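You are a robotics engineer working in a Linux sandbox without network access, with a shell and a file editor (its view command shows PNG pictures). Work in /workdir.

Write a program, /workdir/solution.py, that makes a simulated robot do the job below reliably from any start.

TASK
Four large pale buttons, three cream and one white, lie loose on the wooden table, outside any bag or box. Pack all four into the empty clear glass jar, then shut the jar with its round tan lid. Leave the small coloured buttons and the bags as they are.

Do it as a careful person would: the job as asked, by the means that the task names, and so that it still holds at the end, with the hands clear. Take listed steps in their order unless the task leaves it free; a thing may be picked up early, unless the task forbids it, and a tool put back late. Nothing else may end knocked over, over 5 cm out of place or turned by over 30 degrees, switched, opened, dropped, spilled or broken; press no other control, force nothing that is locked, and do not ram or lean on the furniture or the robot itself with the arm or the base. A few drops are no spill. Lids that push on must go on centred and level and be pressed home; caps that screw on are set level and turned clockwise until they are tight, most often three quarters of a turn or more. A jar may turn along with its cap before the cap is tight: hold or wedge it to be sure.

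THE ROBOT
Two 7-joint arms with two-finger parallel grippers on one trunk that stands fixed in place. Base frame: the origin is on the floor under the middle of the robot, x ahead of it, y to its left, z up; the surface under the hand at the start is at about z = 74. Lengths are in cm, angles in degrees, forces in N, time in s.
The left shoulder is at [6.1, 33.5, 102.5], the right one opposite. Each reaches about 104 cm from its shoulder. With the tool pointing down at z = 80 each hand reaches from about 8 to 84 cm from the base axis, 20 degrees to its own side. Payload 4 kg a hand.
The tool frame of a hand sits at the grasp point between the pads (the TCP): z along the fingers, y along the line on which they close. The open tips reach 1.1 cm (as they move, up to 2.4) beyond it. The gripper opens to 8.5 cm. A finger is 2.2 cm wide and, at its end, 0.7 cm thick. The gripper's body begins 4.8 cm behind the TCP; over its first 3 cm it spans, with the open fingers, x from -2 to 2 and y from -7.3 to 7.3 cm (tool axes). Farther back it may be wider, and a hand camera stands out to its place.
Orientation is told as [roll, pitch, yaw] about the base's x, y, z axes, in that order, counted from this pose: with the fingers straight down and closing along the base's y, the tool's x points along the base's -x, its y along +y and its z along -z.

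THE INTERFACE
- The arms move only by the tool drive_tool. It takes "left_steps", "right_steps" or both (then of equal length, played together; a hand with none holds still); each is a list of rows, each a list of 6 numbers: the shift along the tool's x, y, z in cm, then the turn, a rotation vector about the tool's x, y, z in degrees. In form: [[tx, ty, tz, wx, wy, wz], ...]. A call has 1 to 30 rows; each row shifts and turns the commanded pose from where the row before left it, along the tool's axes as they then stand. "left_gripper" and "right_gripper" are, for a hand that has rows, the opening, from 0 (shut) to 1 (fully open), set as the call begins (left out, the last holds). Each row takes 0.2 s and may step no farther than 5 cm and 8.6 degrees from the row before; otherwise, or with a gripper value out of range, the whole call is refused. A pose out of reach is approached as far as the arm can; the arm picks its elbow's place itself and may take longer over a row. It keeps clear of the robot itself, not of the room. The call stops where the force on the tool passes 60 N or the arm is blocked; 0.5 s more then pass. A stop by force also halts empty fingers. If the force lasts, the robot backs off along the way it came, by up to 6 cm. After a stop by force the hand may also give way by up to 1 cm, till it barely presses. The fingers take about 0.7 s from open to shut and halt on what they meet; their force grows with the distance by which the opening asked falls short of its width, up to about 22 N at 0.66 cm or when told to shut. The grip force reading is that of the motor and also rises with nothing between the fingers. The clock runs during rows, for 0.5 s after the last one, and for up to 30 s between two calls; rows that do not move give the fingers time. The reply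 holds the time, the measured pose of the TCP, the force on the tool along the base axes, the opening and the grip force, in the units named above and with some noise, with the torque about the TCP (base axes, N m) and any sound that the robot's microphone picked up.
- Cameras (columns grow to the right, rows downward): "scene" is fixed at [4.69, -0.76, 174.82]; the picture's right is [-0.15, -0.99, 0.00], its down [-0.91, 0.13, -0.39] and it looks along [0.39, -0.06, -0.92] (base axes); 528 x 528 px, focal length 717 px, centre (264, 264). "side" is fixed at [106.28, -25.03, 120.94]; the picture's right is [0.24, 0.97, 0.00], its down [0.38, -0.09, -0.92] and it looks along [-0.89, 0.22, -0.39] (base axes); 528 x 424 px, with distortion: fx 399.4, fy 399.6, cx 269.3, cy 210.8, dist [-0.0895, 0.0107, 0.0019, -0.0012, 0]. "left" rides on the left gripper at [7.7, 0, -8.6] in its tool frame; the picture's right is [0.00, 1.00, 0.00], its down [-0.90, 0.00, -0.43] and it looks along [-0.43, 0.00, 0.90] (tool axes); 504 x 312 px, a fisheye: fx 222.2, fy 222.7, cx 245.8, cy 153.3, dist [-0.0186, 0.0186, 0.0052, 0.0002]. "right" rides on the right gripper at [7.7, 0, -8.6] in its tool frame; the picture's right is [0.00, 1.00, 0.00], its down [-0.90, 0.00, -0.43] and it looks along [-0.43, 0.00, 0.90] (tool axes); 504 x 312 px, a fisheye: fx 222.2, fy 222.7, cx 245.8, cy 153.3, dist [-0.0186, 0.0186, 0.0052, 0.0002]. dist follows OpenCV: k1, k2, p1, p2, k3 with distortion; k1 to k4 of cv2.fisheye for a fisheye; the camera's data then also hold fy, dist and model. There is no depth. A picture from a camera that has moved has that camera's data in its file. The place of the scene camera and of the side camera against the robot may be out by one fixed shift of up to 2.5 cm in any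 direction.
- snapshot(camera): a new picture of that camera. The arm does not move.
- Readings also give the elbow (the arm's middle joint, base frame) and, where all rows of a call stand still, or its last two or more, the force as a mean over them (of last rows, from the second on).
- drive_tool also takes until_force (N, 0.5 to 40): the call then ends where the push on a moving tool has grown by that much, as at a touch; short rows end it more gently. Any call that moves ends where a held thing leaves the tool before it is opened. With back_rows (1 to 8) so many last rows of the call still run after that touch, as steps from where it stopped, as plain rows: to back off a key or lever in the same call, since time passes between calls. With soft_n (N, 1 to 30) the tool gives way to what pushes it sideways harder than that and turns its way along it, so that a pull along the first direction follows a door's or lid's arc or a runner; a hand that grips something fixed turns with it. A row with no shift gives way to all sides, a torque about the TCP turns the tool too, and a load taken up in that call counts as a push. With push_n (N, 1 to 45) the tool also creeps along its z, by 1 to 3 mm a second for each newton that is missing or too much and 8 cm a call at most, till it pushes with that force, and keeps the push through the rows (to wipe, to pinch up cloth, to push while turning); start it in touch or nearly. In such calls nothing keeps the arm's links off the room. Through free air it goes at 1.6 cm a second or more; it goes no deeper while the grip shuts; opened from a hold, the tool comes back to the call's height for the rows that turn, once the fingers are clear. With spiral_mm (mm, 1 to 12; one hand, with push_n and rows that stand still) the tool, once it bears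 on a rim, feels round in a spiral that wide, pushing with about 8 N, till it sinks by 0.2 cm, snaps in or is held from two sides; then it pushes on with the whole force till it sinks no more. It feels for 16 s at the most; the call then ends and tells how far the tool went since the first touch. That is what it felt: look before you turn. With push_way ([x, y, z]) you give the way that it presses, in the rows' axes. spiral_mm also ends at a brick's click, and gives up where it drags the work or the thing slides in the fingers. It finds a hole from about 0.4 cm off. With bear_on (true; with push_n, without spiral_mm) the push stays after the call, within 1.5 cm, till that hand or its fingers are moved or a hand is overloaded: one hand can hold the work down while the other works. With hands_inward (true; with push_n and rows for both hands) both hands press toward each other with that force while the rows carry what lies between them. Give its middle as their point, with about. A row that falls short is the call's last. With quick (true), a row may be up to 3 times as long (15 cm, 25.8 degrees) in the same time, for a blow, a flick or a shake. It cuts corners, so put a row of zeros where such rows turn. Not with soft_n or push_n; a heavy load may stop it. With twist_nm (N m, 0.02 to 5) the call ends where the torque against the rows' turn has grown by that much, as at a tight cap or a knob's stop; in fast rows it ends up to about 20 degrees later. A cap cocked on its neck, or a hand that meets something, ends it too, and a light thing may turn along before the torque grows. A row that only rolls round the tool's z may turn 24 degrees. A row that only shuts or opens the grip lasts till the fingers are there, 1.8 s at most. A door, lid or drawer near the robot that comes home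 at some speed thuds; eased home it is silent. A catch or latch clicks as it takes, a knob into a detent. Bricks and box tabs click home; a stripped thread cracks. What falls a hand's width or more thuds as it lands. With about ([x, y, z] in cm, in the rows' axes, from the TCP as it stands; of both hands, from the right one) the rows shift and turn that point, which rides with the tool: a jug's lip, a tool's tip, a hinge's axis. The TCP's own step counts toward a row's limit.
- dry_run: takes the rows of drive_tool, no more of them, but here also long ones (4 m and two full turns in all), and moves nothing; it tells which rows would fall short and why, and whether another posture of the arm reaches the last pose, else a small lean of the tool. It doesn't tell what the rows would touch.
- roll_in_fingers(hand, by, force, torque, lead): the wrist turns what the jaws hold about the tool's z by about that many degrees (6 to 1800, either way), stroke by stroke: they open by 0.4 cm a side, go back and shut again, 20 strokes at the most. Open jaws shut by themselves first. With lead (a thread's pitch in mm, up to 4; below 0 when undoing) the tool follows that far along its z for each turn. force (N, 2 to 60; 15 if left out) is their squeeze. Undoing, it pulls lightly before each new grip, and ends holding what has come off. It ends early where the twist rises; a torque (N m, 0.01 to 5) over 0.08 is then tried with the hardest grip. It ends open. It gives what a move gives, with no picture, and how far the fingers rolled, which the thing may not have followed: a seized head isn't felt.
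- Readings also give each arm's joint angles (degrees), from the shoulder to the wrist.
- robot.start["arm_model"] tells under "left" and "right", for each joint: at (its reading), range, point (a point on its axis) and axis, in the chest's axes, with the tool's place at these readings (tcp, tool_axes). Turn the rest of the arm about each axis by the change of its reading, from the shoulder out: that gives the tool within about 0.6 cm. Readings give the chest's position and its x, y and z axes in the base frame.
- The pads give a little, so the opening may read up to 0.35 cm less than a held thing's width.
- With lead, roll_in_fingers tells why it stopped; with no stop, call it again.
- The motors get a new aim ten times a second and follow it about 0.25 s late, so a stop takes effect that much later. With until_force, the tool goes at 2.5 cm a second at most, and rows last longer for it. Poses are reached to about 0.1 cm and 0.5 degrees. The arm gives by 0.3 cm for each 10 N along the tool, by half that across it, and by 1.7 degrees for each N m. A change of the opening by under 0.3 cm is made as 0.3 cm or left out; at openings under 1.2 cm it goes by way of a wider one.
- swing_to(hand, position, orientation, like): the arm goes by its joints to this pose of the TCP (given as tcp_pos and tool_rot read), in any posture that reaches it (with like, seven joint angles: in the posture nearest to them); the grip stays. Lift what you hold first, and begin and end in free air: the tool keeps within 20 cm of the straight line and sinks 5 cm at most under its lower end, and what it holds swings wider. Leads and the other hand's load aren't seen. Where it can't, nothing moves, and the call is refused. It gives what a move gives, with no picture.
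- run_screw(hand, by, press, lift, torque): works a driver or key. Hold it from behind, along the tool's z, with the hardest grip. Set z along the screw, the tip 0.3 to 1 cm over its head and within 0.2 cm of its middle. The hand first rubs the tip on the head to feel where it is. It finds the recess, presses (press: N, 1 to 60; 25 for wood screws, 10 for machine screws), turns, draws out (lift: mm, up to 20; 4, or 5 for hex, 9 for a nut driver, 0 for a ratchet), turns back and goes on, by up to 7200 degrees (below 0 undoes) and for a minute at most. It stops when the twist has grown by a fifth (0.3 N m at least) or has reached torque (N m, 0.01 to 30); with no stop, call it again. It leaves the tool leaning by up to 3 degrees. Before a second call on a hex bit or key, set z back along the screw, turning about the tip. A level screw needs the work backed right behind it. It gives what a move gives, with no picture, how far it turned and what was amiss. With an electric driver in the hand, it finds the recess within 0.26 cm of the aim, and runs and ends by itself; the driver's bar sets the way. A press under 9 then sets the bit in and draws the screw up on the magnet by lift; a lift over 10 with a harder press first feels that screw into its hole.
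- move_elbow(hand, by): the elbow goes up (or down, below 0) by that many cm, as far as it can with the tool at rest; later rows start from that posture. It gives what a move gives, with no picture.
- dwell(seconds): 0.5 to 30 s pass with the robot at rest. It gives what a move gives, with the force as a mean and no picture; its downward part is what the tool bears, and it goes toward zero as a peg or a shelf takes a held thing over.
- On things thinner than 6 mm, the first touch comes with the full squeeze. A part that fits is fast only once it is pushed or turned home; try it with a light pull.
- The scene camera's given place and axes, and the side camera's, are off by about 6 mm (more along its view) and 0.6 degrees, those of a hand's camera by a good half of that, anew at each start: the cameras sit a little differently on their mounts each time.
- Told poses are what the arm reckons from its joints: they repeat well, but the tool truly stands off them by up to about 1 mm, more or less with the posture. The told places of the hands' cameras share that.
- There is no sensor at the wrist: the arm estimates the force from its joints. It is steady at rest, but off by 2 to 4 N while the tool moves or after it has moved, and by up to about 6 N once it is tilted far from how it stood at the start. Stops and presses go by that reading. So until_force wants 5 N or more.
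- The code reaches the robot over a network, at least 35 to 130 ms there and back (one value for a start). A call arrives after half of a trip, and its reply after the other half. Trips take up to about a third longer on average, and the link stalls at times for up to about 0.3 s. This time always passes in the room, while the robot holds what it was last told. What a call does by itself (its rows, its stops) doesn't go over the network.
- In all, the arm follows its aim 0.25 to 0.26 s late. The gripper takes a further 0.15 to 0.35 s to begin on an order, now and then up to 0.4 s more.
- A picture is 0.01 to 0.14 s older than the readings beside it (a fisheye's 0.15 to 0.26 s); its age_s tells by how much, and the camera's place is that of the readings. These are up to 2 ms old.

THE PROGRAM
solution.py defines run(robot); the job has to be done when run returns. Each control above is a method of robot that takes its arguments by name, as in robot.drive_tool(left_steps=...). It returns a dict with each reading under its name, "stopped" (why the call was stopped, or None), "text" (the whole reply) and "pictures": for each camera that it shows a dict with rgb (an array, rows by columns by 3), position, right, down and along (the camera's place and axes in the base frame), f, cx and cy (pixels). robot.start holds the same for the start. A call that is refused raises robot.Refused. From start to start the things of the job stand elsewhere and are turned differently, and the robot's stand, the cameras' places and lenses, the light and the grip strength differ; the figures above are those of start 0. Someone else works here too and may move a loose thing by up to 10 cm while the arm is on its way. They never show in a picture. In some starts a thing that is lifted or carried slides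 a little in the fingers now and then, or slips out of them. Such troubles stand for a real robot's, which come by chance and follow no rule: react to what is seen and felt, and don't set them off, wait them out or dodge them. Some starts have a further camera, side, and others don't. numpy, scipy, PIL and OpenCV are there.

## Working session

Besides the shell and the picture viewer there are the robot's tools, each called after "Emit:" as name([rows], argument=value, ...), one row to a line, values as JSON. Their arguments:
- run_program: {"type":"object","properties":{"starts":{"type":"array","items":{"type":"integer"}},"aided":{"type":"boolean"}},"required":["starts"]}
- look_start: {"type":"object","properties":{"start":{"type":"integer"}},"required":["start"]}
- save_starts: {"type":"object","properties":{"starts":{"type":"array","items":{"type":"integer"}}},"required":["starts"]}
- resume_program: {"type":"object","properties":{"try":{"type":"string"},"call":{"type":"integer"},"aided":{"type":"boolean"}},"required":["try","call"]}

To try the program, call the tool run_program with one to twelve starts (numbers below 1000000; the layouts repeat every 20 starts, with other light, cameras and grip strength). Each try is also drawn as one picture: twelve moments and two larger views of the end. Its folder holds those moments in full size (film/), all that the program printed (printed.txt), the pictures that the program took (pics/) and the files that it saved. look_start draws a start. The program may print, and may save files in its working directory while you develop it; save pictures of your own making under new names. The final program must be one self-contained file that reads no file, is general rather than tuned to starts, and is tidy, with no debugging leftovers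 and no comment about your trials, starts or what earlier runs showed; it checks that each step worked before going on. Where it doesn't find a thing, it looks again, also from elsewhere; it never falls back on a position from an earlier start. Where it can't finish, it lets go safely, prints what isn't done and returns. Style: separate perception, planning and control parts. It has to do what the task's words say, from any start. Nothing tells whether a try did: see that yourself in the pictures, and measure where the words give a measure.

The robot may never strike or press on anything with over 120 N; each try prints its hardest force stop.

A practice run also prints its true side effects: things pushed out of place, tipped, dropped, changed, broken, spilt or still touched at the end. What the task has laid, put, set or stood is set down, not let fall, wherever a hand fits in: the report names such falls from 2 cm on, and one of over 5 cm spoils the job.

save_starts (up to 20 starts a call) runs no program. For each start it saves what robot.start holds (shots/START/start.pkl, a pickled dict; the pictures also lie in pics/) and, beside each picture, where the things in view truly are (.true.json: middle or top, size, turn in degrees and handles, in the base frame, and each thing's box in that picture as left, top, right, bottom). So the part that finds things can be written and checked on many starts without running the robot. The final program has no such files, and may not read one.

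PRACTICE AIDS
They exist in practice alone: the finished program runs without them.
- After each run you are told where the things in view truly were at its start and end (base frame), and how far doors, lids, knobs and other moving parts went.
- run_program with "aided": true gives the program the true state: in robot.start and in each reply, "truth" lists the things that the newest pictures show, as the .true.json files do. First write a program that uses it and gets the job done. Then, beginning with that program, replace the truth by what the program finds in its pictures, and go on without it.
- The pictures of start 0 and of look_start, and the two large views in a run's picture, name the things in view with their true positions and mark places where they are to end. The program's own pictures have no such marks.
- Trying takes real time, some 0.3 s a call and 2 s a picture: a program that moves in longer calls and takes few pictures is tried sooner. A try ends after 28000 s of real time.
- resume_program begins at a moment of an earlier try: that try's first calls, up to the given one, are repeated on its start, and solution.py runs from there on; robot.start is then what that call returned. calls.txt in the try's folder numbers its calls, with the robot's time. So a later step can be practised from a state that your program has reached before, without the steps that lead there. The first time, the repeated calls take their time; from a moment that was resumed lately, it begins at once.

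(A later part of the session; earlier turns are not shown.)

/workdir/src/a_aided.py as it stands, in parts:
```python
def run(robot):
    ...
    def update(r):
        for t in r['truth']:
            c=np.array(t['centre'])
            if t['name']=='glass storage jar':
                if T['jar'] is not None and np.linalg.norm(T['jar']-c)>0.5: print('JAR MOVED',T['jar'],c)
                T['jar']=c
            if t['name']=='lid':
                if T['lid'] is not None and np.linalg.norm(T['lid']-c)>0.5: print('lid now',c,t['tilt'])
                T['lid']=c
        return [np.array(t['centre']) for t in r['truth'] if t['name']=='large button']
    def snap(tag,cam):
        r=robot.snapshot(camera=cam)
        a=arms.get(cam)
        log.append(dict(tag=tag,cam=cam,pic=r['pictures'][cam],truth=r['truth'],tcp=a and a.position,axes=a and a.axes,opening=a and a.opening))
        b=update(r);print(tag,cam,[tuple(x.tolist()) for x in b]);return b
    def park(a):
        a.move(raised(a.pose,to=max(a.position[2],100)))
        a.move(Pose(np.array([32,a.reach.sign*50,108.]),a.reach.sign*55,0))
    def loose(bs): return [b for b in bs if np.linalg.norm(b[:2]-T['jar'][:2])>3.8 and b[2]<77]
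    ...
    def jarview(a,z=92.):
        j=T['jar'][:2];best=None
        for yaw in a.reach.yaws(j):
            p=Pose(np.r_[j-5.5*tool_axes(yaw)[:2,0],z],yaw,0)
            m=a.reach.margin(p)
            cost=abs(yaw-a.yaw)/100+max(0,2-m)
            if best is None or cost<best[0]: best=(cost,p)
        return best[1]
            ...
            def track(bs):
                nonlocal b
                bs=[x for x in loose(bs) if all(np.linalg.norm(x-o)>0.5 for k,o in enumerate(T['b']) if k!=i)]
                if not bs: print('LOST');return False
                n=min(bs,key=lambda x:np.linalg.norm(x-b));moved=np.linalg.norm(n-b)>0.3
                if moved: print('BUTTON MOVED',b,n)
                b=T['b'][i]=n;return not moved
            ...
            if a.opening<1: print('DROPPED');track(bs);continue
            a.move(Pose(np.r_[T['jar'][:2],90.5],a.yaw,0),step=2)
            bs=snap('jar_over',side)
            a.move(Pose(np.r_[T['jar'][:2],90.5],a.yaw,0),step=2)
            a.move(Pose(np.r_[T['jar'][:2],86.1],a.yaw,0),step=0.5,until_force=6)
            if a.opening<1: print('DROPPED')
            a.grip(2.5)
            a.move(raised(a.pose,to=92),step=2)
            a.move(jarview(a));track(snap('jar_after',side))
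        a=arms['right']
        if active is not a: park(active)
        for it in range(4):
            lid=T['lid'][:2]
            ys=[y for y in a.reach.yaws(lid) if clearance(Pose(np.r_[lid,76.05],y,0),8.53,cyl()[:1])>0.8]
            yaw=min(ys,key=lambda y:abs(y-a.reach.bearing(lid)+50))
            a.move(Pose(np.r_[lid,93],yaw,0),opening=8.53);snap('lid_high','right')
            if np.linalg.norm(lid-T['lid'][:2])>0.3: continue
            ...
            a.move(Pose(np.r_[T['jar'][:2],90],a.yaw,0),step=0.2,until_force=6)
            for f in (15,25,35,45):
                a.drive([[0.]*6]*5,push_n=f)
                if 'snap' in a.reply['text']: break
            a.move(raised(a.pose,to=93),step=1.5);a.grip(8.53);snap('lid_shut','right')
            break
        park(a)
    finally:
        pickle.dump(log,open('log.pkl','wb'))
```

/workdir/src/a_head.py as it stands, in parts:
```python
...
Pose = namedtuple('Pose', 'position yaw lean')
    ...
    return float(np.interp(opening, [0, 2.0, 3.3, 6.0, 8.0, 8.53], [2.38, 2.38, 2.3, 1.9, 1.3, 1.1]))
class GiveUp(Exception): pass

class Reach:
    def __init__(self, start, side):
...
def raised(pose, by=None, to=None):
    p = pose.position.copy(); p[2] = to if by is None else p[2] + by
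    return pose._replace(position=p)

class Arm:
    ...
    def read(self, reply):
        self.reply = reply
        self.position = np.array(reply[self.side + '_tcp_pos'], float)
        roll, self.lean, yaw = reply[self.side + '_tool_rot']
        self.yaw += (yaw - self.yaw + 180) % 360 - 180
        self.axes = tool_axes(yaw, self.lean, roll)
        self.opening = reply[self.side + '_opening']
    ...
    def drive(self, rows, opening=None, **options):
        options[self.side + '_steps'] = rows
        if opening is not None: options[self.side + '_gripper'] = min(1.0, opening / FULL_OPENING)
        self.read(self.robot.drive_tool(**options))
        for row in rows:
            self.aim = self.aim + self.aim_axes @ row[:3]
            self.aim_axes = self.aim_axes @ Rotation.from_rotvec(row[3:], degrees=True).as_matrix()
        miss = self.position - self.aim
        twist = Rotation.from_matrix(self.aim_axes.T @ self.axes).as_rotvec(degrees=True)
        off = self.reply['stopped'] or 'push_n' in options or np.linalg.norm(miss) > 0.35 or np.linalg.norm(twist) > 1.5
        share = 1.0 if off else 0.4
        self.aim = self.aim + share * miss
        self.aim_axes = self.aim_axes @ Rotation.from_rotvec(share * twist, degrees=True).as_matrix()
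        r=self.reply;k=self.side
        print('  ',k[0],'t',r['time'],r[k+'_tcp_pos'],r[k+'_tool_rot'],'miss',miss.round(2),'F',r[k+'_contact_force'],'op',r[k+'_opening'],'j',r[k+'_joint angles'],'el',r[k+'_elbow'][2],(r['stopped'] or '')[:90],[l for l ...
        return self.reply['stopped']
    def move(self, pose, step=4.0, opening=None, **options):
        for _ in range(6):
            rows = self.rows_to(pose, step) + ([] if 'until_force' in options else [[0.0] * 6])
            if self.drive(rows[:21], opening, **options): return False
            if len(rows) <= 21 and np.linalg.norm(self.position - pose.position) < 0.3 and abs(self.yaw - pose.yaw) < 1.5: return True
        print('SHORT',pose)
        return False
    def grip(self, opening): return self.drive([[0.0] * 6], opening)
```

```bash
cd /workdir; python3 -c "
import pickle,numpy as np
for i in range(20):
    s=pickle.load(open(f'shots/{i}/start.pkl','rb'))
    print(i,np.round(s['left_joint angles']).astype(int),np.round(s['left_elbow']).astype(int),np.round(s['right_joint angles']).astype(int),np.round(s['right_elbow']).astype(int))
"
python3 - <<'EOF'
s=open('src/a_head.py').read()
s=s.replace("        print('  ',k[0]","        say('  ',k[0]").replace("print('SHORT',pose)","say('SHORT',pose)")
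s=s.replace("class GiveUp(Exception): pass","class GiveUp(Exception): pass\nLINES=[]\ndef say(*a): LINES.append(' '.join(str(x) for x in a))")
open('src/a_head.py','w').write(s)
s=open('src/a_aided.py').read()
s=s.replace("print(","say(")
s=s.replace("for t in r['truth'] if t['name']=='large button']","for t in r['truth'] if t['name']=='large button' and t['centre'][1]<56]")
s=s.replace("a.move(jarview(a));track(snap('jar_after',side))","a.move(jarview(a));bs=snap('jar_after',side)\n            if held: T['b'].pop(i)\n            else: track(bs)")
s=s.replace("            if a.opening<1: say('DROPPED')\n            a.grip(2.5)","            held=a.opening>1\n            if not held: say('DROPPED')\n            a.grip(2.5)")
s=s.replace("        pickle.dump(log,open('log.pkl','wb'))","        pickle.dump(log,open('log.pkl','wb'));open('trace.txt','w').write('\\n'.join(LINES))\n        print([l[:70] for l in LINES if any(k in l for k in ('MOVED','LOST','DROPPED','SHORT','REFUSED'))])")
s=s.replace("""        a.move(raised(a.pose,to=max(a.position[2],100)))
        a.move(Pose(np.array([32,a.reach.sign*50,108.]),a.reach.sign*55,0))""",
"""        if a.position[2]<99: a.move(raised(a.pose,to=100))
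        s=a.reach.sign
        a.move(Pose(np.array([44,s*50,106.]),s*45,0))
        j=np.array(a.reply[a.side+'_joint angles']);like=np.array([-62,40,-65,75,35,85,130.])
        if j[1]<0 or abs(j[2]-like[2])>60:
            try:
                a.read(robot.swing_to(hand=a.side,position=[44,s*50,106.],orientation=[0,0,s*45],like=like.tolist()));a.aim,a.aim_axes=a.position,a.axes
                say('SWUNG',j,a.reply[a.side+'_joint angles'],a.reply['time'],a.position,a.yaw,a.reply['stopped'])
            except robot.Refused as e: say('REFUSED',j,e)""")
open('src/a_aided.py','w').write(s)
EOF
cat src/a_head.py src/a_aided.py > solution.py; python3 -c "import solution"
```

```text
0 [  8  16 -25  74   7  91 148] [ 17  32 143] [-47  31 -84  83  30  93 145] [ 20 -49 139]
1 [  8  21 -32  80  11  81 141] [ 21  32 142] [130 -20  89  81  20  98 142] [ 16 -43 142]
2 [ -1  11 -28  76   5  94 154] [ 14  34 144] [-22  19 -60  86  16  84 142] [ 18 -39 142]
3 [ 35   2   4  78   0 100 149] [  8  33 144] [  3  20 -36  79  11  85 142] [ 20 -33 142]
4 [ 33   2   3  78   0 100 150] [  7  33 145] [  0  16 -34  76   9  91 147] [ 17 -34 143]
5 [ 42  11   4  77  -1  92 142] [ 12  28 144] [116 -24  71  81  24 106 140] [ 14 -48 141]
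6 [ -6  15 -40  75  10  94 148] [ 16  35 143] [ 35   9  -2  76   0  95 143] [ 12 -30 144]
7 [ -2   4 -17  79   1  98 166] [  8  34 144] [ 32   6  -3  75   0  98 146] [ 10 -31 144]
8 [  3  17 -32  79   9  86 145] [ 18  33 143] [-27  22 -71  84  21  89 137] [ 19 -41 142]
9 [  2   2 -11  85   0  93 167] [  7  33 144] [ 21  22 -18  68   7  90 142] [ 21 -28 142]
10 [ 34  42  -5  42   3  96 143] [ 30  18 134] [  68   17  104   86  -17   98 -146] [ 12 -22 142]
11 [  3  13 -26  77   6  91 151] [ 15  33 143] [-44  22 -87  83  22  95 140] [ 16 -44 142]
12 [ 13  20 -25  72   8  90 143] [ 20  30 142] [121 -35  79  87  35  98 142] [ 19 -53 137]
13 [ 18  22 -20  78   7  82 142] [ 21  29 142] [-36  16 -69  84  15  91 147] [ 14 -40 143]
14 [-39  12 -67  84  11  92 153] [ 12  39 144] [ -35    4    6   89    0   86 -138] [  8 -35 144]
15 [120 -33  80  84  33 101 144] [ 18  52 138] [ 37  11  -2  70   0  99 141] [ 13 -28 144]
16 [  5  21 -36  75  12  88 141] [ 20  32 142] [-24  14 -58  78  12  94 148] [ 15 -38 143]
17 [ 16  21 -23  72   8  88 142] [ 21  29 142] [126 -22  82  80  22 102 141] [ 16 -44 142]
18 [ 32   6  -2  76   0  99 146] [ 10  31 144] [135 -21  91  80  22  99 139] [ 17 -43 142]
19 [  0  18 -37  77  10  89 144] [ 18  34 143] [ -4  19 -42  80  13  85 142] [ 19 -34 142]
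```

Emit:
run_program(starts=[3,5,8,9], aided=true)

```text
start 3: the program ran to its end; ended at 249 s after 158 calls; force stops 0; side effects: none; picture: runs/007_start3/film.png
truly, at the start (base frame, cm): large button middle [59.7, -22.2, 74.2], turned 85.0 degrees; glass storage jar middle [34.8, 3.7, 80.6], turned 86.0 degrees; large button middle [42.1, 8.7, 74.2], turned 3.0 degrees; large button middle [47.1, 16.7, 74.2], turned 163.0 degrees; large button middle [28.9, 37.3, 74.2], turned 109.0 degrees; lid middle [40.0, -13.0, 75.0], turned 90.0 degrees
truly, at the end (base frame, cm): large button middle [33.9, 3.8, 74.6], turned 116.0 degrees; glass storage jar middle [34.8, 3.7, 80.6], turned 86.0 degrees; large button middle [35.1, 2.5, 75.0], turned 10.0 degrees; large button middle [34.9, 1.3, 74.6], turned 144.0 degrees; large button middle [37.1, 3.1, 74.6], turned 54.0 degrees
[]

start 5: the program ran to its end; ended at 240 s after 157 calls; force stops 0; side effects: none; picture: runs/007_start5/film.png
truly, at the start (base frame, cm): large button middle [57.9, -18.3, 74.2], turned 61.0 degrees; glass storage jar middle [53.0, -7.9, 80.6], turned -92.0 degrees; large button middle [40.1, -31.7, 74.2], turned -10.0 degrees; large button middle [40.0, 31.8, 74.2], turned 37.0 degrees; large button middle [52.5, -0.9, 74.2], turned -3.0 degrees; lid middle [40.0, -23.0, 75.0], turned 90.0 degrees
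truly, at the end (base frame, cm): large button middle [53.0, -7.8, 74.6], turned 56.0 degrees; glass storage jar middle [53.0, -7.9, 80.6], turned -92.0 degrees; large button middle [54.8, -6.7, 74.6], turned -100.0 degrees; large button middle [53.6, -9.4, 74.8], turned 38.0 degrees; large button middle [52.4, -6.1, 74.8], turned -70.0 degrees; sack of offcuts middle [66.0, 52.8, 85.4], turned 90.0 degrees; large button middle [30.9, 71.3, 75.3], turned 136.0 degrees; large button middle [31.4, 73.9, 75.3], turned 134.0 degrees; large button middle [29.1, 73.5, 74.9], turned 161.0 degrees; large button middle [29.3, 74.9, 75.3], turned 133.0 degrees; large button middle [27.1, 73.5, 75.3], turned 153.0 degrees; sorting tray middle [29.0, 74.5, 75.2], turned 90.0 degrees; large button middle [32.8, 78.0, 75.0], turned 128.0 degrees; large button middle [25.5, 75.6, 75.3], turned 91.0 degrees
[]

start 8: the program ran to its end; ended at 232 s after 155 calls; force stops 0; side effects: none; picture: runs/007_start8/film.png
truly, at the start (base frame, cm): large button middle [76.4, -30.0, 74.2], turned -54.0 degrees; glass storage jar middle [64.3, -1.6, 80.6], turned -8.0 degrees; large button middle [49.7, -34.9, 74.2], turned 121.0 degrees; large button middle [40.9, 17.8, 74.2], turned -84.0 degrees; large button middle [60.3, 33.0, 74.2], turned -113.0 degrees; lid middle [60.0, -28.0, 75.0], turned 90.0 degrees
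truly, at the end (base frame, cm): large button middle [63.8, -2.0, 75.0], turned -50.0 degrees; glass storage jar middle [64.3, -1.6, 80.6], turned -8.0 degrees; large button middle [66.0, -0.4, 74.6], turned 164.0 degrees; large button middle [64.0, -1.9, 74.6], turned -40.0 degrees; large button middle [62.1, -2.7, 74.6], turned -58.0 degrees; large button middle [47.1, 68.5, 75.3], turned 153.0 degrees; large button middle [45.5, 70.6, 75.3], turned 91.0 degrees; sorting tray middle [49.0, 69.5, 75.2], turned 90.0 degrees; scoop middle [37.5, 73.0, 76.1], turned 90.0 degrees; parts bin middle [19.0, 69.0, 80.2], turned -90.0 degrees
[]

start 9: the program ran to its end; ended at 228 s after 149 calls; force stops 0; side effects: none; picture: runs/007_start9/film.png
truly, at the start (base frame, cm): large button middle [58.9, -4.2, 74.2], turned 92.0 degrees; glass storage jar middle [47.4, 3.9, 80.6], turned -71.0 degrees; large button middle [51.3, -11.7, 74.2], turned 43.0 degrees; large button middle [40.8, 34.2, 74.2], turned -71.0 degrees; large button middle [30.2, 36.8, 74.2], turned 20.0 degrees; lid middle [40.0, -13.0, 75.0], turned 90.0 degrees
truly, at the end (base frame, cm): large button middle [48.9, 6.1, 74.6], turned -176.0 degrees; glass storage jar middle [47.4, 3.9, 80.6], turned -71.0 degrees; large button middle [46.8, 1.6, 74.6], turned 52.0 degrees; large button middle [47.4, 4.1, 74.6], turned -81.0 degrees; large button middle [47.8, 4.0, 75.0], turned 17.0 degrees; sack of offcuts middle [66.0, 62.8, 85.4], turned 90.0 degrees
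[]
```

```bash
cd /workdir; ls; ls runs; cat src/a_head.py
```

```text
cam.py
explib.py
mont.py
pics
runs
shots
solution.py
src
start0
v
002_start0
003_start0
004_start0
005_start0
006_start1
006_start2
006_start3
006_start5
007_start3
007_start5
007_start8
007_start9
import numpy as np, cv2, pickle
from collections import namedtuple
from scipy.spatial.transform import Rotation

TABLE_Z = 74.0
BUTTON_RADIUS, BUTTON_HEIGHT = 1.02, 0.4
JAR_RADIUS, JAR_HEIGHT = 4.0, 13.1
LID_RADIUS, LID_HEIGHT = 4.0, 2.0
FULL_OPENING = 8.53
Pose = namedtuple('Pose', 'position yaw lean')
DOWN = np.diag([-1.0, 1.0, -1.0])
def tool_axes(yaw, lean=0.0, roll=0.0):
    return Rotation.from_euler('xyz', [roll, lean, yaw], degrees=True).as_matrix() @ DOWN
def tip_reach(opening):
    return float(np.interp(opening, [0, 2.0, 3.3, 6.0, 8.0, 8.53], [2.38, 2.38, 2.3, 1.9, 1.3, 1.1]))
class GiveUp(Exception): pass
LINES=[]
def say(*a): LINES.append(' '.join(str(x) for x in a))

class Reach:
    def __init__(self, start, side):
        model = start['arm_model'][side]
        points = np.array(model['point'])
        self.sign = 1 if side == 'left' else -1
        self.shoulder = np.array(start['chest position']) + points[1] @ np.array(start['chest axes'])
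        upper, fore = np.linalg.norm(points[3] - points[1]), np.linalg.norm(points[5] - points[3])
        self.hand = np.linalg.norm(np.array(model['tcp']) - points[5])
        self.longest, self.shortest = [np.sqrt(upper**2 + fore**2 + 2*upper*fore*np.cos(np.radians(a))) for a in model['range'][3]]
    def margin(self, pose):
        wrist = pose.position - self.hand * tool_axes(pose.yaw, pose.lean)[:, 2]
        d = np.linalg.norm(wrist - self.shoulder)
        return min(d - self.shortest, self.longest - d)
    def bearing(self, xy):
        return np.degrees(np.arctan2(xy[1] - self.shoulder[1], xy[0] - self.shoulder[0]))
    def yaws(self, xy):
        return self.bearing(xy) + self.sign * np.arange(20, 291, 10)

def box(xs, ys, zs):
    return np.array(np.meshgrid(xs, ys, zs)).reshape(3, -1).T
def hand_points(opening):
    half, tip = opening / 2, tip_reach(opening)
    both = np.array([-1, 1])
    turn = np.radians(np.arange(0, 360, 20))
    knuckle = min(7.4, 6.2 + 0.25 * half)
    return np.vstack([
        box([-1.1, 0, 1.1], np.r_[both * half, both * (half + 0.8)], tip - np.array([0, 1, 2, 3.3])),
        box([-1.5, 0, 1.5], np.r_[both * half, both * (half + 1.5), both * (half + 3.1)], tip - np.array([3.9, 5])),
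        box([-2, 0, 2], np.linspace(-knuckle, knuckle, 11), [-5, -7, -9.5]),
        np.array([[3.9 * np.cos(a), 3.9 * np.sin(a), z] for a in turn for z in (-9.8, -12, -14)]),
        box([-5.7, -4.5, -3.2], [-2, 0, 2], [-8.1, -10, -12.2]),
        box([5, 6.8, 8.5, 10.2], [-1.4, 1.4], [-8.3, -10, -12.5])])
def clearance(pose, opening, cylinders):
    points = pose.position + hand_points(opening) @ tool_axes(pose.yaw, pose.lean).T
    gaps = [np.maximum(np.linalg.norm(points[:, :2] - xy, axis=1) - radius, points[:, 2] - top).min() for xy, radius, top in cylinders]
    return min(gaps, default=np.inf)
def pinch_pose(xy, yaw, lean, table):
    axes = tool_axes(yaw, lean)
    slope = abs(np.tan(np.radians(lean)))
    low = -np.sign(lean) * axes[:, 0]
    inset = min(1.1, 0.08 / slope) if lean else 0.0
    corner = np.r_[xy, table] + inset * low * [1, 1, 0]
    return Pose(corner - 1.1 * low - tip_reach(3.3) * axes[:, 2], yaw, lean)
def raised(pose, by=None, to=None):
    p = pose.position.copy(); p[2] = to if by is None else p[2] + by
    return pose._replace(position=p)

class Arm:
    def __init__(self, robot, side):
        self.robot, self.side = robot, side
        self.reach = Reach(robot.start, side)
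        self.yaw = 0.0
        self.read(robot.start)
        self.aim, self.aim_axes = self.position, self.axes
    def read(self, reply):
        self.reply = reply
        self.position = np.array(reply[self.side + '_tcp_pos'], float)
        roll, self.lean, yaw = reply[self.side + '_tool_rot']
        self.yaw += (yaw - self.yaw + 180) % 360 - 180
        self.axes = tool_axes(yaw, self.lean, roll)
        self.opening = reply[self.side + '_opening']
    @property
    def pose(self): return Pose(self.position.copy(), self.yaw, self.lean)
    def rows_to(self, pose, step):
        n = int(np.ceil(max(np.linalg.norm(pose.position - self.aim) / step, np.hypot(pose.yaw - self.yaw, pose.lean - self.lean) / 7.0, 1)))
        rows, position, axes = [], self.aim, self.aim_axes
        for t in np.arange(1, n + 1) / n:
            p = self.aim + t * (pose.position - self.aim)
            a = tool_axes(self.yaw + t * (pose.yaw - self.yaw), self.lean + t * (pose.lean - self.lean))
            rows.append(np.r_[axes.T @ (p - position), Rotation.from_matrix(axes.T @ a).as_rotvec(degrees=True)].tolist())
            position, axes = p, a
        return rows
    def drive(self, rows, opening=None, **options):
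        options[self.side + '_steps'] = rows
        if opening is not None: options[self.side + '_gripper'] = min(1.0, opening / FULL_OPENING)
        self.read(self.robot.drive_tool(**options))
        for row in rows:
            self.aim = self.aim + self.aim_axes @ row[:3]
            self.aim_axes = self.aim_axes @ Rotation.from_rotvec(row[3:], degrees=True).as_matrix()
        miss = self.position - self.aim
        twist = Rotation.from_matrix(self.aim_axes.T @ self.axes).as_rotvec(degrees=True)
        off = self.reply['stopped'] or 'push_n' in options or np.linalg.norm(miss) > 0.35 or np.linalg.norm(twist) > 1.5
        share = 1.0 if off else 0.4
        self.aim = self.aim + share * miss
        self.aim_axes = self.aim_axes @ Rotation.from_rotvec(share * twist, degrees=True).as_matrix()
        r=self.reply;k=self.side
        say('  ',k[0],'t',r['time'],r[k+'_tcp_pos'],r[k+'_tool_rot'],'miss',miss.round(2),'F',r[k+'_contact_force'],'op',r[k+'_opening'],'j',r[k+'_joint angles'],'el',r[k+'_elbow'][2],(r['stopped'] or '')[:90],[l for l in r['text'].split('\n') if not l.startswith(('left_','right_','chest','time','stopped','left joints','right joints'))])
        return self.reply['stopped']
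    def move(self, pose, step=4.0, opening=None, **options):
        for _ in range(6):
            rows = self.rows_to(pose, step) + ([] if 'until_force' in options else [[0.0] * 6])
            if self.drive(rows[:21], opening, **options): return False
            if len(rows) <= 21 and np.linalg.norm(self.position - pose.position) < 0.3 and abs(self.yaw - pose.yaw) < 1.5: return True
        say('SHORT',pose)
        return False
    def grip(self, opening): return self.drive([[0.0] * 6], opening)
```

```bash
cd /workdir; cat src/a_aided.py; cat cam.py mont.py
```

```text
def run(robot):
    log=[];T={'b':[],'jar':None,'lid':None}
    arms={s:Arm(robot,s) for s in ('left','right')}
    def update(r):
        for t in r['truth']:
            c=np.array(t['centre'])
            if t['name']=='glass storage jar':
                if T['jar'] is not None and np.linalg.norm(T['jar']-c)>0.5: say('JAR MOVED',T['jar'],c)
                T['jar']=c
            if t['name']=='lid':
                if T['lid'] is not None and np.linalg.norm(T['lid']-c)>0.5: say('lid now',c,t['tilt'])
                T['lid']=c
        return [np.array(t['centre']) for t in r['truth'] if t['name']=='large button' and t['centre'][1]<56]
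    def snap(tag,cam):
        r=robot.snapshot(camera=cam)
        a=arms.get(cam)
        log.append(dict(tag=tag,cam=cam,pic=r['pictures'][cam],truth=r['truth'],tcp=a and a.position,axes=a and a.axes,opening=a and a.opening))
        b=update(r);say(tag,cam,[tuple(x.tolist()) for x in b]);return b
    def park(a):
        if a.position[2]<99: a.move(raised(a.pose,to=100))
        s=a.reach.sign
        a.move(Pose(np.array([44,s*50,106.]),s*45,0))
        j=np.array(a.reply[a.side+'_joint angles']);like=np.array([-62,40,-65,75,35,85,130.])
        if j[1]<0 or abs(j[2]-like[2])>60:
            try:
                a.read(robot.swing_to(hand=a.side,position=[44,s*50,106.],orientation=[0,0,s*45],like=like.tolist()));a.aim,a.aim_axes=a.position,a.axes
                say('SWUNG',j,a.reply[a.side+'_joint angles'],a.reply['time'],a.position,a.yaw,a.reply['stopped'])
            except robot.Refused as e: say('REFUSED',j,e)
    def loose(bs): return [b for b in bs if np.linalg.norm(b[:2]-T['jar'][:2])>3.8 and b[2]<77]
    def cyl(b=None):
        c=[(T['jar'][:2],4,87.1),(T['lid'][:2],4,76)]
        return c+[(x[:2],1.0,74.4) for x in T['b'] if b is not None and np.linalg.norm(x-b)>1]
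    def plan(a,b):
        best=None
        for yaw in a.reach.yaws(b):
            for lean in (0,-4,4,-8,8,-12,12,-16,16,-20,-24):
                p=pinch_pose(b[:2],yaw,lean,74.)
                m=min(a.reach.margin(p),a.reach.margin(raised(p,to=93)))
                g=clearance(p,3.4,cyl(b))
                if m<0.8 or g<0.6: continue
                cost=abs(lean)*0.3+abs(yaw-a.reach.bearing(b)-a.reach.sign*50)/100+2*max(0,1.5-g)+0.3*max(0,3-m)
                if best is None or cost<best[0]: best=(cost,p,g,m)
        return best
    def jarview(a,z=92.):
        j=T['jar'][:2];best=None
        for yaw in a.reach.yaws(j):
            p=Pose(np.r_[j-5.5*tool_axes(yaw)[:2,0],z],yaw,0)
            m=a.reach.margin(p)
            cost=abs(yaw-a.yaw)/100+max(0,2-m)
            if best is None or cost<best[0]: best=(cost,p)
        return best[1]
    try:
        for c,p in robot.start['pictures'].items():
            a=arms.get(c);log.append(dict(tag='start',cam=c,pic=p,truth=robot.start['truth'],tcp=a and a.position,axes=a and a.axes,opening=a and a.opening))
        update(robot.start)
        for a in arms.values(): park(a)
        seen=snap('survey','scene')
        for a in arms.values():
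            s=a.reach.sign
            for xy in ((32,17),(56,17)):
                a.move(Pose(np.array([xy[0],s*xy[1],108.]),s*5,0));seen+=snap('survey',a.side)
            park(a)
        for b in seen:
            if all(np.linalg.norm(b-x)>1 for x in T['b']):T['b'].append(b)
        cal=set();active=None
        for it in range(9):
            T['b']=loose(T['b'])
            if not T['b']:break
            opts=[]
            for i,b in enumerate(T['b']):
                for a in arms.values():
                    p=plan(a,b)
                    if p: opts.append((p[0]+(0 if a is active else 0.7)+np.linalg.norm(b[:2]-a.reach.shoulder[:2])/40,i,a.side,p))
            _,i,side,p=min(opts,key=lambda o:o[0]);a=arms[side];b=T['b'][i]
            say('== button',b,side,p)
            if active is not a and active is not None: park(active)
            active=a
            def track(bs):
                nonlocal b
                bs=[x for x in loose(bs) if all(np.linalg.norm(x-o)>0.5 for k,o in enumerate(T['b']) if k!=i)]
                if not bs: say('LOST');return False
                n=min(bs,key=lambda x:np.linalg.norm(x-b));moved=np.linalg.norm(n-b)>0.3
                if moved: say('BUTTON MOVED',b,n)
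                b=T['b'][i]=n;return not moved
            pose=p[1]
            a.move(raised(pose,to=93),opening=3.4)
            if not track(snap('button_high',side)): continue
            if side not in cal:
                cal.add(side)
                ys=a.reach.yaws(b);y2=ys[np.argmin(np.abs(np.abs(ys-pose.yaw)-120))]
                a.move(Pose(np.r_[b[:2],93],y2,0));snap('cal',side)
                a.move(Pose(np.r_[b[:2],105],(y2+pose.yaw)/2,0));snap('cal',side)
                a.move(raised(pose,to=93))
                if not track(snap('button_high',side)): continue
            a.move(raised(pose,by=3),step=0.6,until_force=10)
            a.drive([[0.]*6]*2)
            if not track(snap('button_low',side)): a.move(raised(a.pose,to=93));continue
            a.move(raised(pose,by=-0.5),step=0.25,until_force=6)
            say('touch',a.position[2]-pose.position[2])
            snap('button_down',side)
            a.move(raised(a.pose,by=0.03))
            a.grip(0)
            a.move(raised(a.pose,to=93),step=3)
            bs=snap('lifted',side)
            if a.opening<1: say('DROPPED');track(bs);continue
            a.move(jarview(a),step=3)
            bs=snap('jar_top',side)
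            if a.opening<1: say('DROPPED');track(bs);continue
            a.move(Pose(np.r_[T['jar'][:2],90.5],a.yaw,0),step=2)
            bs=snap('jar_over',side)
            a.move(Pose(np.r_[T['jar'][:2],90.5],a.yaw,0),step=2)
            a.move(Pose(np.r_[T['jar'][:2],86.1],a.yaw,0),step=0.5,until_force=6)
            held=a.opening>1
            if not held: say('DROPPED')
            a.grip(2.5)
            a.move(raised(a.pose,to=92),step=2)
            a.move(jarview(a));bs=snap('jar_after',side)
            if held: T['b'].pop(i)
            else: track(bs)
        a=arms['right']
        if active is not a: park(active)
        for it in range(4):
            lid=T['lid'][:2]
            ys=[y for y in a.reach.yaws(lid) if clearance(Pose(np.r_[lid,76.05],y,0),8.53,cyl()[:1])>0.8]
            yaw=min(ys,key=lambda y:abs(y-a.reach.bearing(lid)+50))
            a.move(Pose(np.r_[lid,93],yaw,0),opening=8.53);snap('lid_high','right')
            if np.linalg.norm(lid-T['lid'][:2])>0.3: continue
            y2=max(ys,key=lambda y:-abs(abs(y-yaw)-120))
            a.move(Pose(np.r_[lid,93],y2,0));snap('lid_high','right')
            a.move(Pose(np.r_[lid,79],y2,0),step=0.6,until_force=10);a.drive([[0.]*6]*2);snap('lid_low','right')
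            a.move(Pose(np.r_[lid,93],y2,0));a.move(Pose(np.r_[lid,93],yaw,0))
            a.move(Pose(np.r_[lid,79],yaw,0),step=0.6,until_force=10);a.drive([[0.]*6]*2);snap('lid_low','right')
            if np.linalg.norm(lid-T['lid'][:2])>0.3: a.move(raised(a.pose,to=93));continue
            a.move(Pose(np.r_[lid,76.05],yaw,0),step=0.3,until_force=6)
            a.grip(0);snap('lid_grip','right')
            a.move(raised(a.pose,to=93),step=3);snap('lid_held','right')
            if a.opening<7: say('LID DROPPED');continue
            a.move(jarview(a),step=3);snap('lid_jar_top','right')
            if a.opening<7: say('LID DROPPED');continue
            a.move(Pose(np.r_[T['jar'][:2],90.2],a.yaw,0),step=2);snap('lid_over','right')
            off=T['lid'][:2]-a.position[:2];say('lid offset',off)
            a.move(Pose(np.r_[T['jar'][:2]-off,90.2],a.yaw,0),step=2)
            a.move(raised(a.pose,to=88),step=0.15,until_force=6);snap('lid_touch','right')
            a.grip(8.53);a.move(raised(a.pose,to=92.5),step=1.5);snap('lid_rest','right')
            a.grip(0)
            a.move(Pose(np.r_[T['jar'][:2],90],a.yaw,0),step=0.2,until_force=6)
            for f in (15,25,35,45):
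                a.drive([[0.]*6]*5,push_n=f)
                if 'snap' in a.reply['text']: break
            a.move(raised(a.pose,to=93),step=1.5);a.grip(8.53);snap('lid_shut','right')
            break
        park(a)
    finally:
        pickle.dump(log,open('log.pkl','wb'));open('trace.txt','w').write('\n'.join(LINES))
        print([l[:70] for l in LINES if any(k in l for k in ('MOVED','LOST','DROPPED','SHORT','REFUSED'))])
import numpy as np,cv2
def project(p,X):
    X=np.asarray(X,float);A=np.array([p['right'],p['down'],p['along']]);q=(X-p['position'])@A.T
    fx=p['f'];fy=p.get('fy',fx);m=p.get('model')
    if m=='fisheye':
        r=np.hypot(q[...,0],q[...,1]);t=np.arctan2(r,q[...,2]);k=p['dist'];t2=t*t
        d=t*(1+t2*(k[0]+t2*(k[1]+t2*(k[2]+t2*k[3]))))/np.maximum(r,1e-9);x=q[...,0]*d;y=q[...,1]*d
    else:
        x=q[...,0]/q[...,2];y=q[...,1]/q[...,2]
        if m:
            k1,k2,p1,p2,k3=p['dist'];r2=x*x+y*y;s=1+r2*(k1+r2*(k2+r2*k3))
            x,y=x*s+2*p1*x*y+p2*(r2+2*x*x),y*s+p1*(r2+2*y*y)+2*p2*x*y
    return np.stack([fx*x+p['cx'],fy*y+p['cy']],-1)
import pickle,sys,cv2,numpy as np
def mont(ims,cols,out,size=None):
    if size: ims=[cv2.resize(i,size) for i in ims]
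    while len(ims)%cols: ims.append(np.zeros_like(ims[0]))
    cv2.imwrite(out,np.vstack([np.hstack(ims[i:i+cols]) for i in range(0,len(ims),cols)]))
if __name__=='__main__':
    log=pickle.load(open(sys.argv[1]+'/log.pkl','rb'))
    a,b=int(sys.argv[2]),int(sys.argv[3])
    ims=[]
    for k,(tag,side,r) in list(enumerate(log))[a:b]:
        for c,p in r['pictures'].items():
            im=cv2.resize(p['rgb'][:,:,::-1],(504,312)).copy()
            cv2.putText(im,f'{k} {tag}',(5,20),0,0.6,(0,255,0),2);ims.append(im)
    mont(ims,3,'v/m.png' if len(sys.argv)<5 else sys.argv[4])
```

```bash
cd /workdir; for s in 3 5 8 9; do echo "--- $s"; grep -E "SWUNG|REFUSED|touch |lid offset|== button|snap|SHORT" runs/007_start$s/trace.txt | cut -c1-260; done
```

```text
--- 3
SWUNG [  0.3  15.8  33.1  87.5  -8.8  79.2 168.4] [-68.0, 29.9, -71.1, 84.9, 28.1, 85.2, 132.1] 8.2 [ 44.02  50.03 105.96] 44.900000000000006 None
== button [47.1 16.7 74.2] left (np.float64(0.0), Pose(position=array([47.1, 16.7, 76.3]), yaw=np.float64(27.691945739712384), lean=0), np.float64(4.04000639431346), np.float64(20.03644256770606))
touch 0.01999999999999602
== button [ 59.7 -22.2  74.2] right (np.float64(0.0), Pose(position=array([ 59.7, -22.2,  76.3]), yaw=np.float64(-38.07154127884236), lean=0), np.float64(8.599999999999994), np.float64(14.591140990522376))
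touch 0.030000000000001137
== button [28.9 37.3 74.2] left (np.float64(1.9353309561422325), Pose(position=array([29.00378713, 37.42234864, 76.37112944]), yaw=np.float64(49.69239150443912), lean=4), np.float64(23.745131673790393), np.float64(0.8822301461925584))
touch 0.018870563283869046
== button [42.1  8.7 74.2] right (np.float64(2.7094082913623323), Pose(position=array([42.25775186,  8.67075431, 76.37112944]), yaw=np.float64(-10.502848385332229), lean=4), np.float64(0.7952958543188338), np.float64(12.861155538627372))
touch 0.00887056328386393
lid offset [0.07 0.02]
lid_touch right [(33.9, 3.8, 74.6), (35.1, 2.5, 75.0), (34.9, 1.3, 74.6), (37.0, 3.1, 74.6)]
   r t 239.7 [34.76, 3.7, 90.78] [0.0, -0.1, -17.7] miss [-0.03  0.03 -0.13] F [-1.5, -3.2, 15.3] op 0.0 j [33.2, 32.5, -28.6, 93.8, 17.7, 58.2, 94.8] el 138.09  ['heard: snap']
--- 5
SWUNG [ -0.4  15.8  32.1  87.3  -8.5  79.3 168.1] [-67.8, 29.8, -71.0, 84.8, 28.2, 85.5, 132.1] 8.4 [ 43.98  49.95 106.02] 44.80000000000001 None
SWUNG [104.  -36.8  92.5  88.1  36.6  89.9 124. ] [-67.9, 29.3, -70.5, 85.2, 27.9, 84.7, 132.2] 18.9 [ 44.02 -50.01 106.01] -45.099999999999994 None
== button [ 40.1 -31.7  74.2] right (np.float64(0.0), Pose(position=array([ 40.1, -31.7,  76.3]), yaw=np.float64(-48.214871189667996), lean=0), np.float64(1.914814814814818), np.float64(9.635496096079155))
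touch 0.04000000000000625
== button [ 57.9 -18.3  74.2] right (np.float64(0.1), Pose(position=array([ 57.9, -18.3,  76.3]), yaw=np.float64(-24.302498494821556), lean=0), np.float64(2.066779886459), np.float64(15.957839941557957))
touch 0.04000000000000625
== button [40.  31.8 74.2] left (np.float64(0.0), Pose(position=array([40. , 31.8, 76.3]), yaw=np.float64(47.256697310792724), lean=0), np.float64(27.20640177720388), np.float64(9.708410586899923))
touch -0.04999999999999716
== button [52.5 -0.9 74.2] right (np.float64(8.499855158777319), Pose(position=array([52.49224979, -0.80557472, 76.54856486]), yaw=np.float64(-85.3078099665663), lean=-24), np.float64(1.20007242061134), np.float64(7.521939075509209))
touch 0.011435140038642544
lid offset [ 0.   -0.06]
lid_touch right [(53.0, -7.8, 74.6), (54.8, -6.8, 74.6), (53.6, -9.4, 74.8), (52.4, -6.1, 74.8)]
   r t 231.5 [53.0, -7.8, 90.77] [0.2, -0.3, -32.0] miss [ 0.    0.03 -0.12] F [-1.6, -1.1, 14.3] op 0.0 j [1.7, 47.2, -51.5, 79.1, 37.7, 71.1, 91.9] el 131.41  ['heard: snap']
--- 8
== button [40.9 17.8 74.2] left (np.float64(0.0), Pose(position=array([40.9, 17.8, 76.3]), yaw=np.float64(25.691183163396293), lean=0), np.float64(17.663447602774237), np.float64(14.239253948919863))
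touch -0.030000000000001137
== button [60.3 33.  74.2] left (np.float64(0.0), Pose(position=array([60.3, 33. , 76.3]), yaw=np.float64(49.41684556524241), lean=0), np.float64(23.652387098244485), np.float64(15.141709628711077))
touch -0.030000000000001137
== button [ 49.7 -34.9  74.2] right (np.float64(0.0), Pose(position=array([ 49.7, -34.9,  76.3]), yaw=np.float64(-51.86799252927914), lean=0), np.float64(3.583720644861132), np.float64(19.86906371375026))
touch 0.030000000000001137
== button [ 76.4 -30.   74.2] right (np.float64(1.783219873324623), Pose(position=array([ 76.29096729, -29.88230197,  76.37112944]), yaw=np.float64(-47.18869428047005), lean=-4), np.float64(6.8880352051304605), np.float64(1.05593375558459))
touch 0.00887056328386393
lid offset [0.05 0.  ]
lid_touch right [(63.8, -2.1, 75.0), (66.0, -0.4, 74.6), (64.0, -1.9, 74.6), (62.1, -2.7, 74.6)]
   r t 222.6 [64.32, -1.58, 90.77] [0.7, -0.1, -51.5] miss [-0.02 -0.03 -0.09] F [-4.7, -1.7, 24.9] op 0.0 j [17.9, 59.6, -35.2, 41.4, 30.1, 84.4, 88.1] el 124.1  ['heard: snap']
--- 9
SWUNG [-18.9  14.8   7.3  86.7  -1.9  78.7 161.4] [-68.1, 29.9, -71.1, 84.8, 28.0, 85.3, 132.3] 6.6 [ 44.    50.03 106.02] 44.79999999999998 None
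SWUNG [-22.   14.9   3.1  86.4  -0.7  78.7 160. ] [-68.0, 29.9, -71.4, 84.9, 28.4, 85.3, 131.7] 13.9 [ 44.03 -50.04 106.04] -45.0 None
== button [40.8 34.2 74.2] left (np.float64(0.0), Pose(position=array([40.8, 34.2, 76.3]), yaw=np.float64(51.07067054806316), lean=0), np.float64(4.970820416038543), np.float64(10.789390235894064))
touch 0.030000000000001137
== button [ 51.3 -11.7  74.2] left (np.float64(0.0), Pose(position=array([ 51.3, -11.7,  76.3]), yaw=np.float64(5.01898678142576), lean=0), np.float64(5.270990348402249), np.float64(5.990225315091351))
touch 0.060000000000002274
== button [58.9 -4.2 74.2] left (np.float64(0.0), Pose(position=array([58.9, -4.2, 76.3]), yaw=np.float64(14.477699221714076), lean=0), np.float64(4.20367771374171), np.float64(5.081619335556937))
touch 0.07000000000000739
== button [30.2 36.8 74.2] left (np.float64(1.481825785900764), Pose(position=array([30.28583752, 36.93554659, 76.37112944]), yaw=np.float64(57.65516705683292), lean=4), np.float64(26.713639977496292), np.float64(2.0605807136641197))
touch 0.028870563283874162
lid offset [-0.02  0.03]
lid_touch right [(48.9, 6.0, 74.6), (46.8, 1.6, 74.6), (47.4, 4.1, 74.6), (47.7, 4.0, 75.0)]
   r t 218.1 [47.41, 3.89, 90.68] [0.3, -0.2, -18.0] miss [-0.01  0.02 -0.13] F [-1.1, -2.3, 14.6] op 0.0 j [17.4, 49.1, -49.7, 74.2, 37.1, 72.7, 94.5] el 130.4  ['heard: snap']
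```

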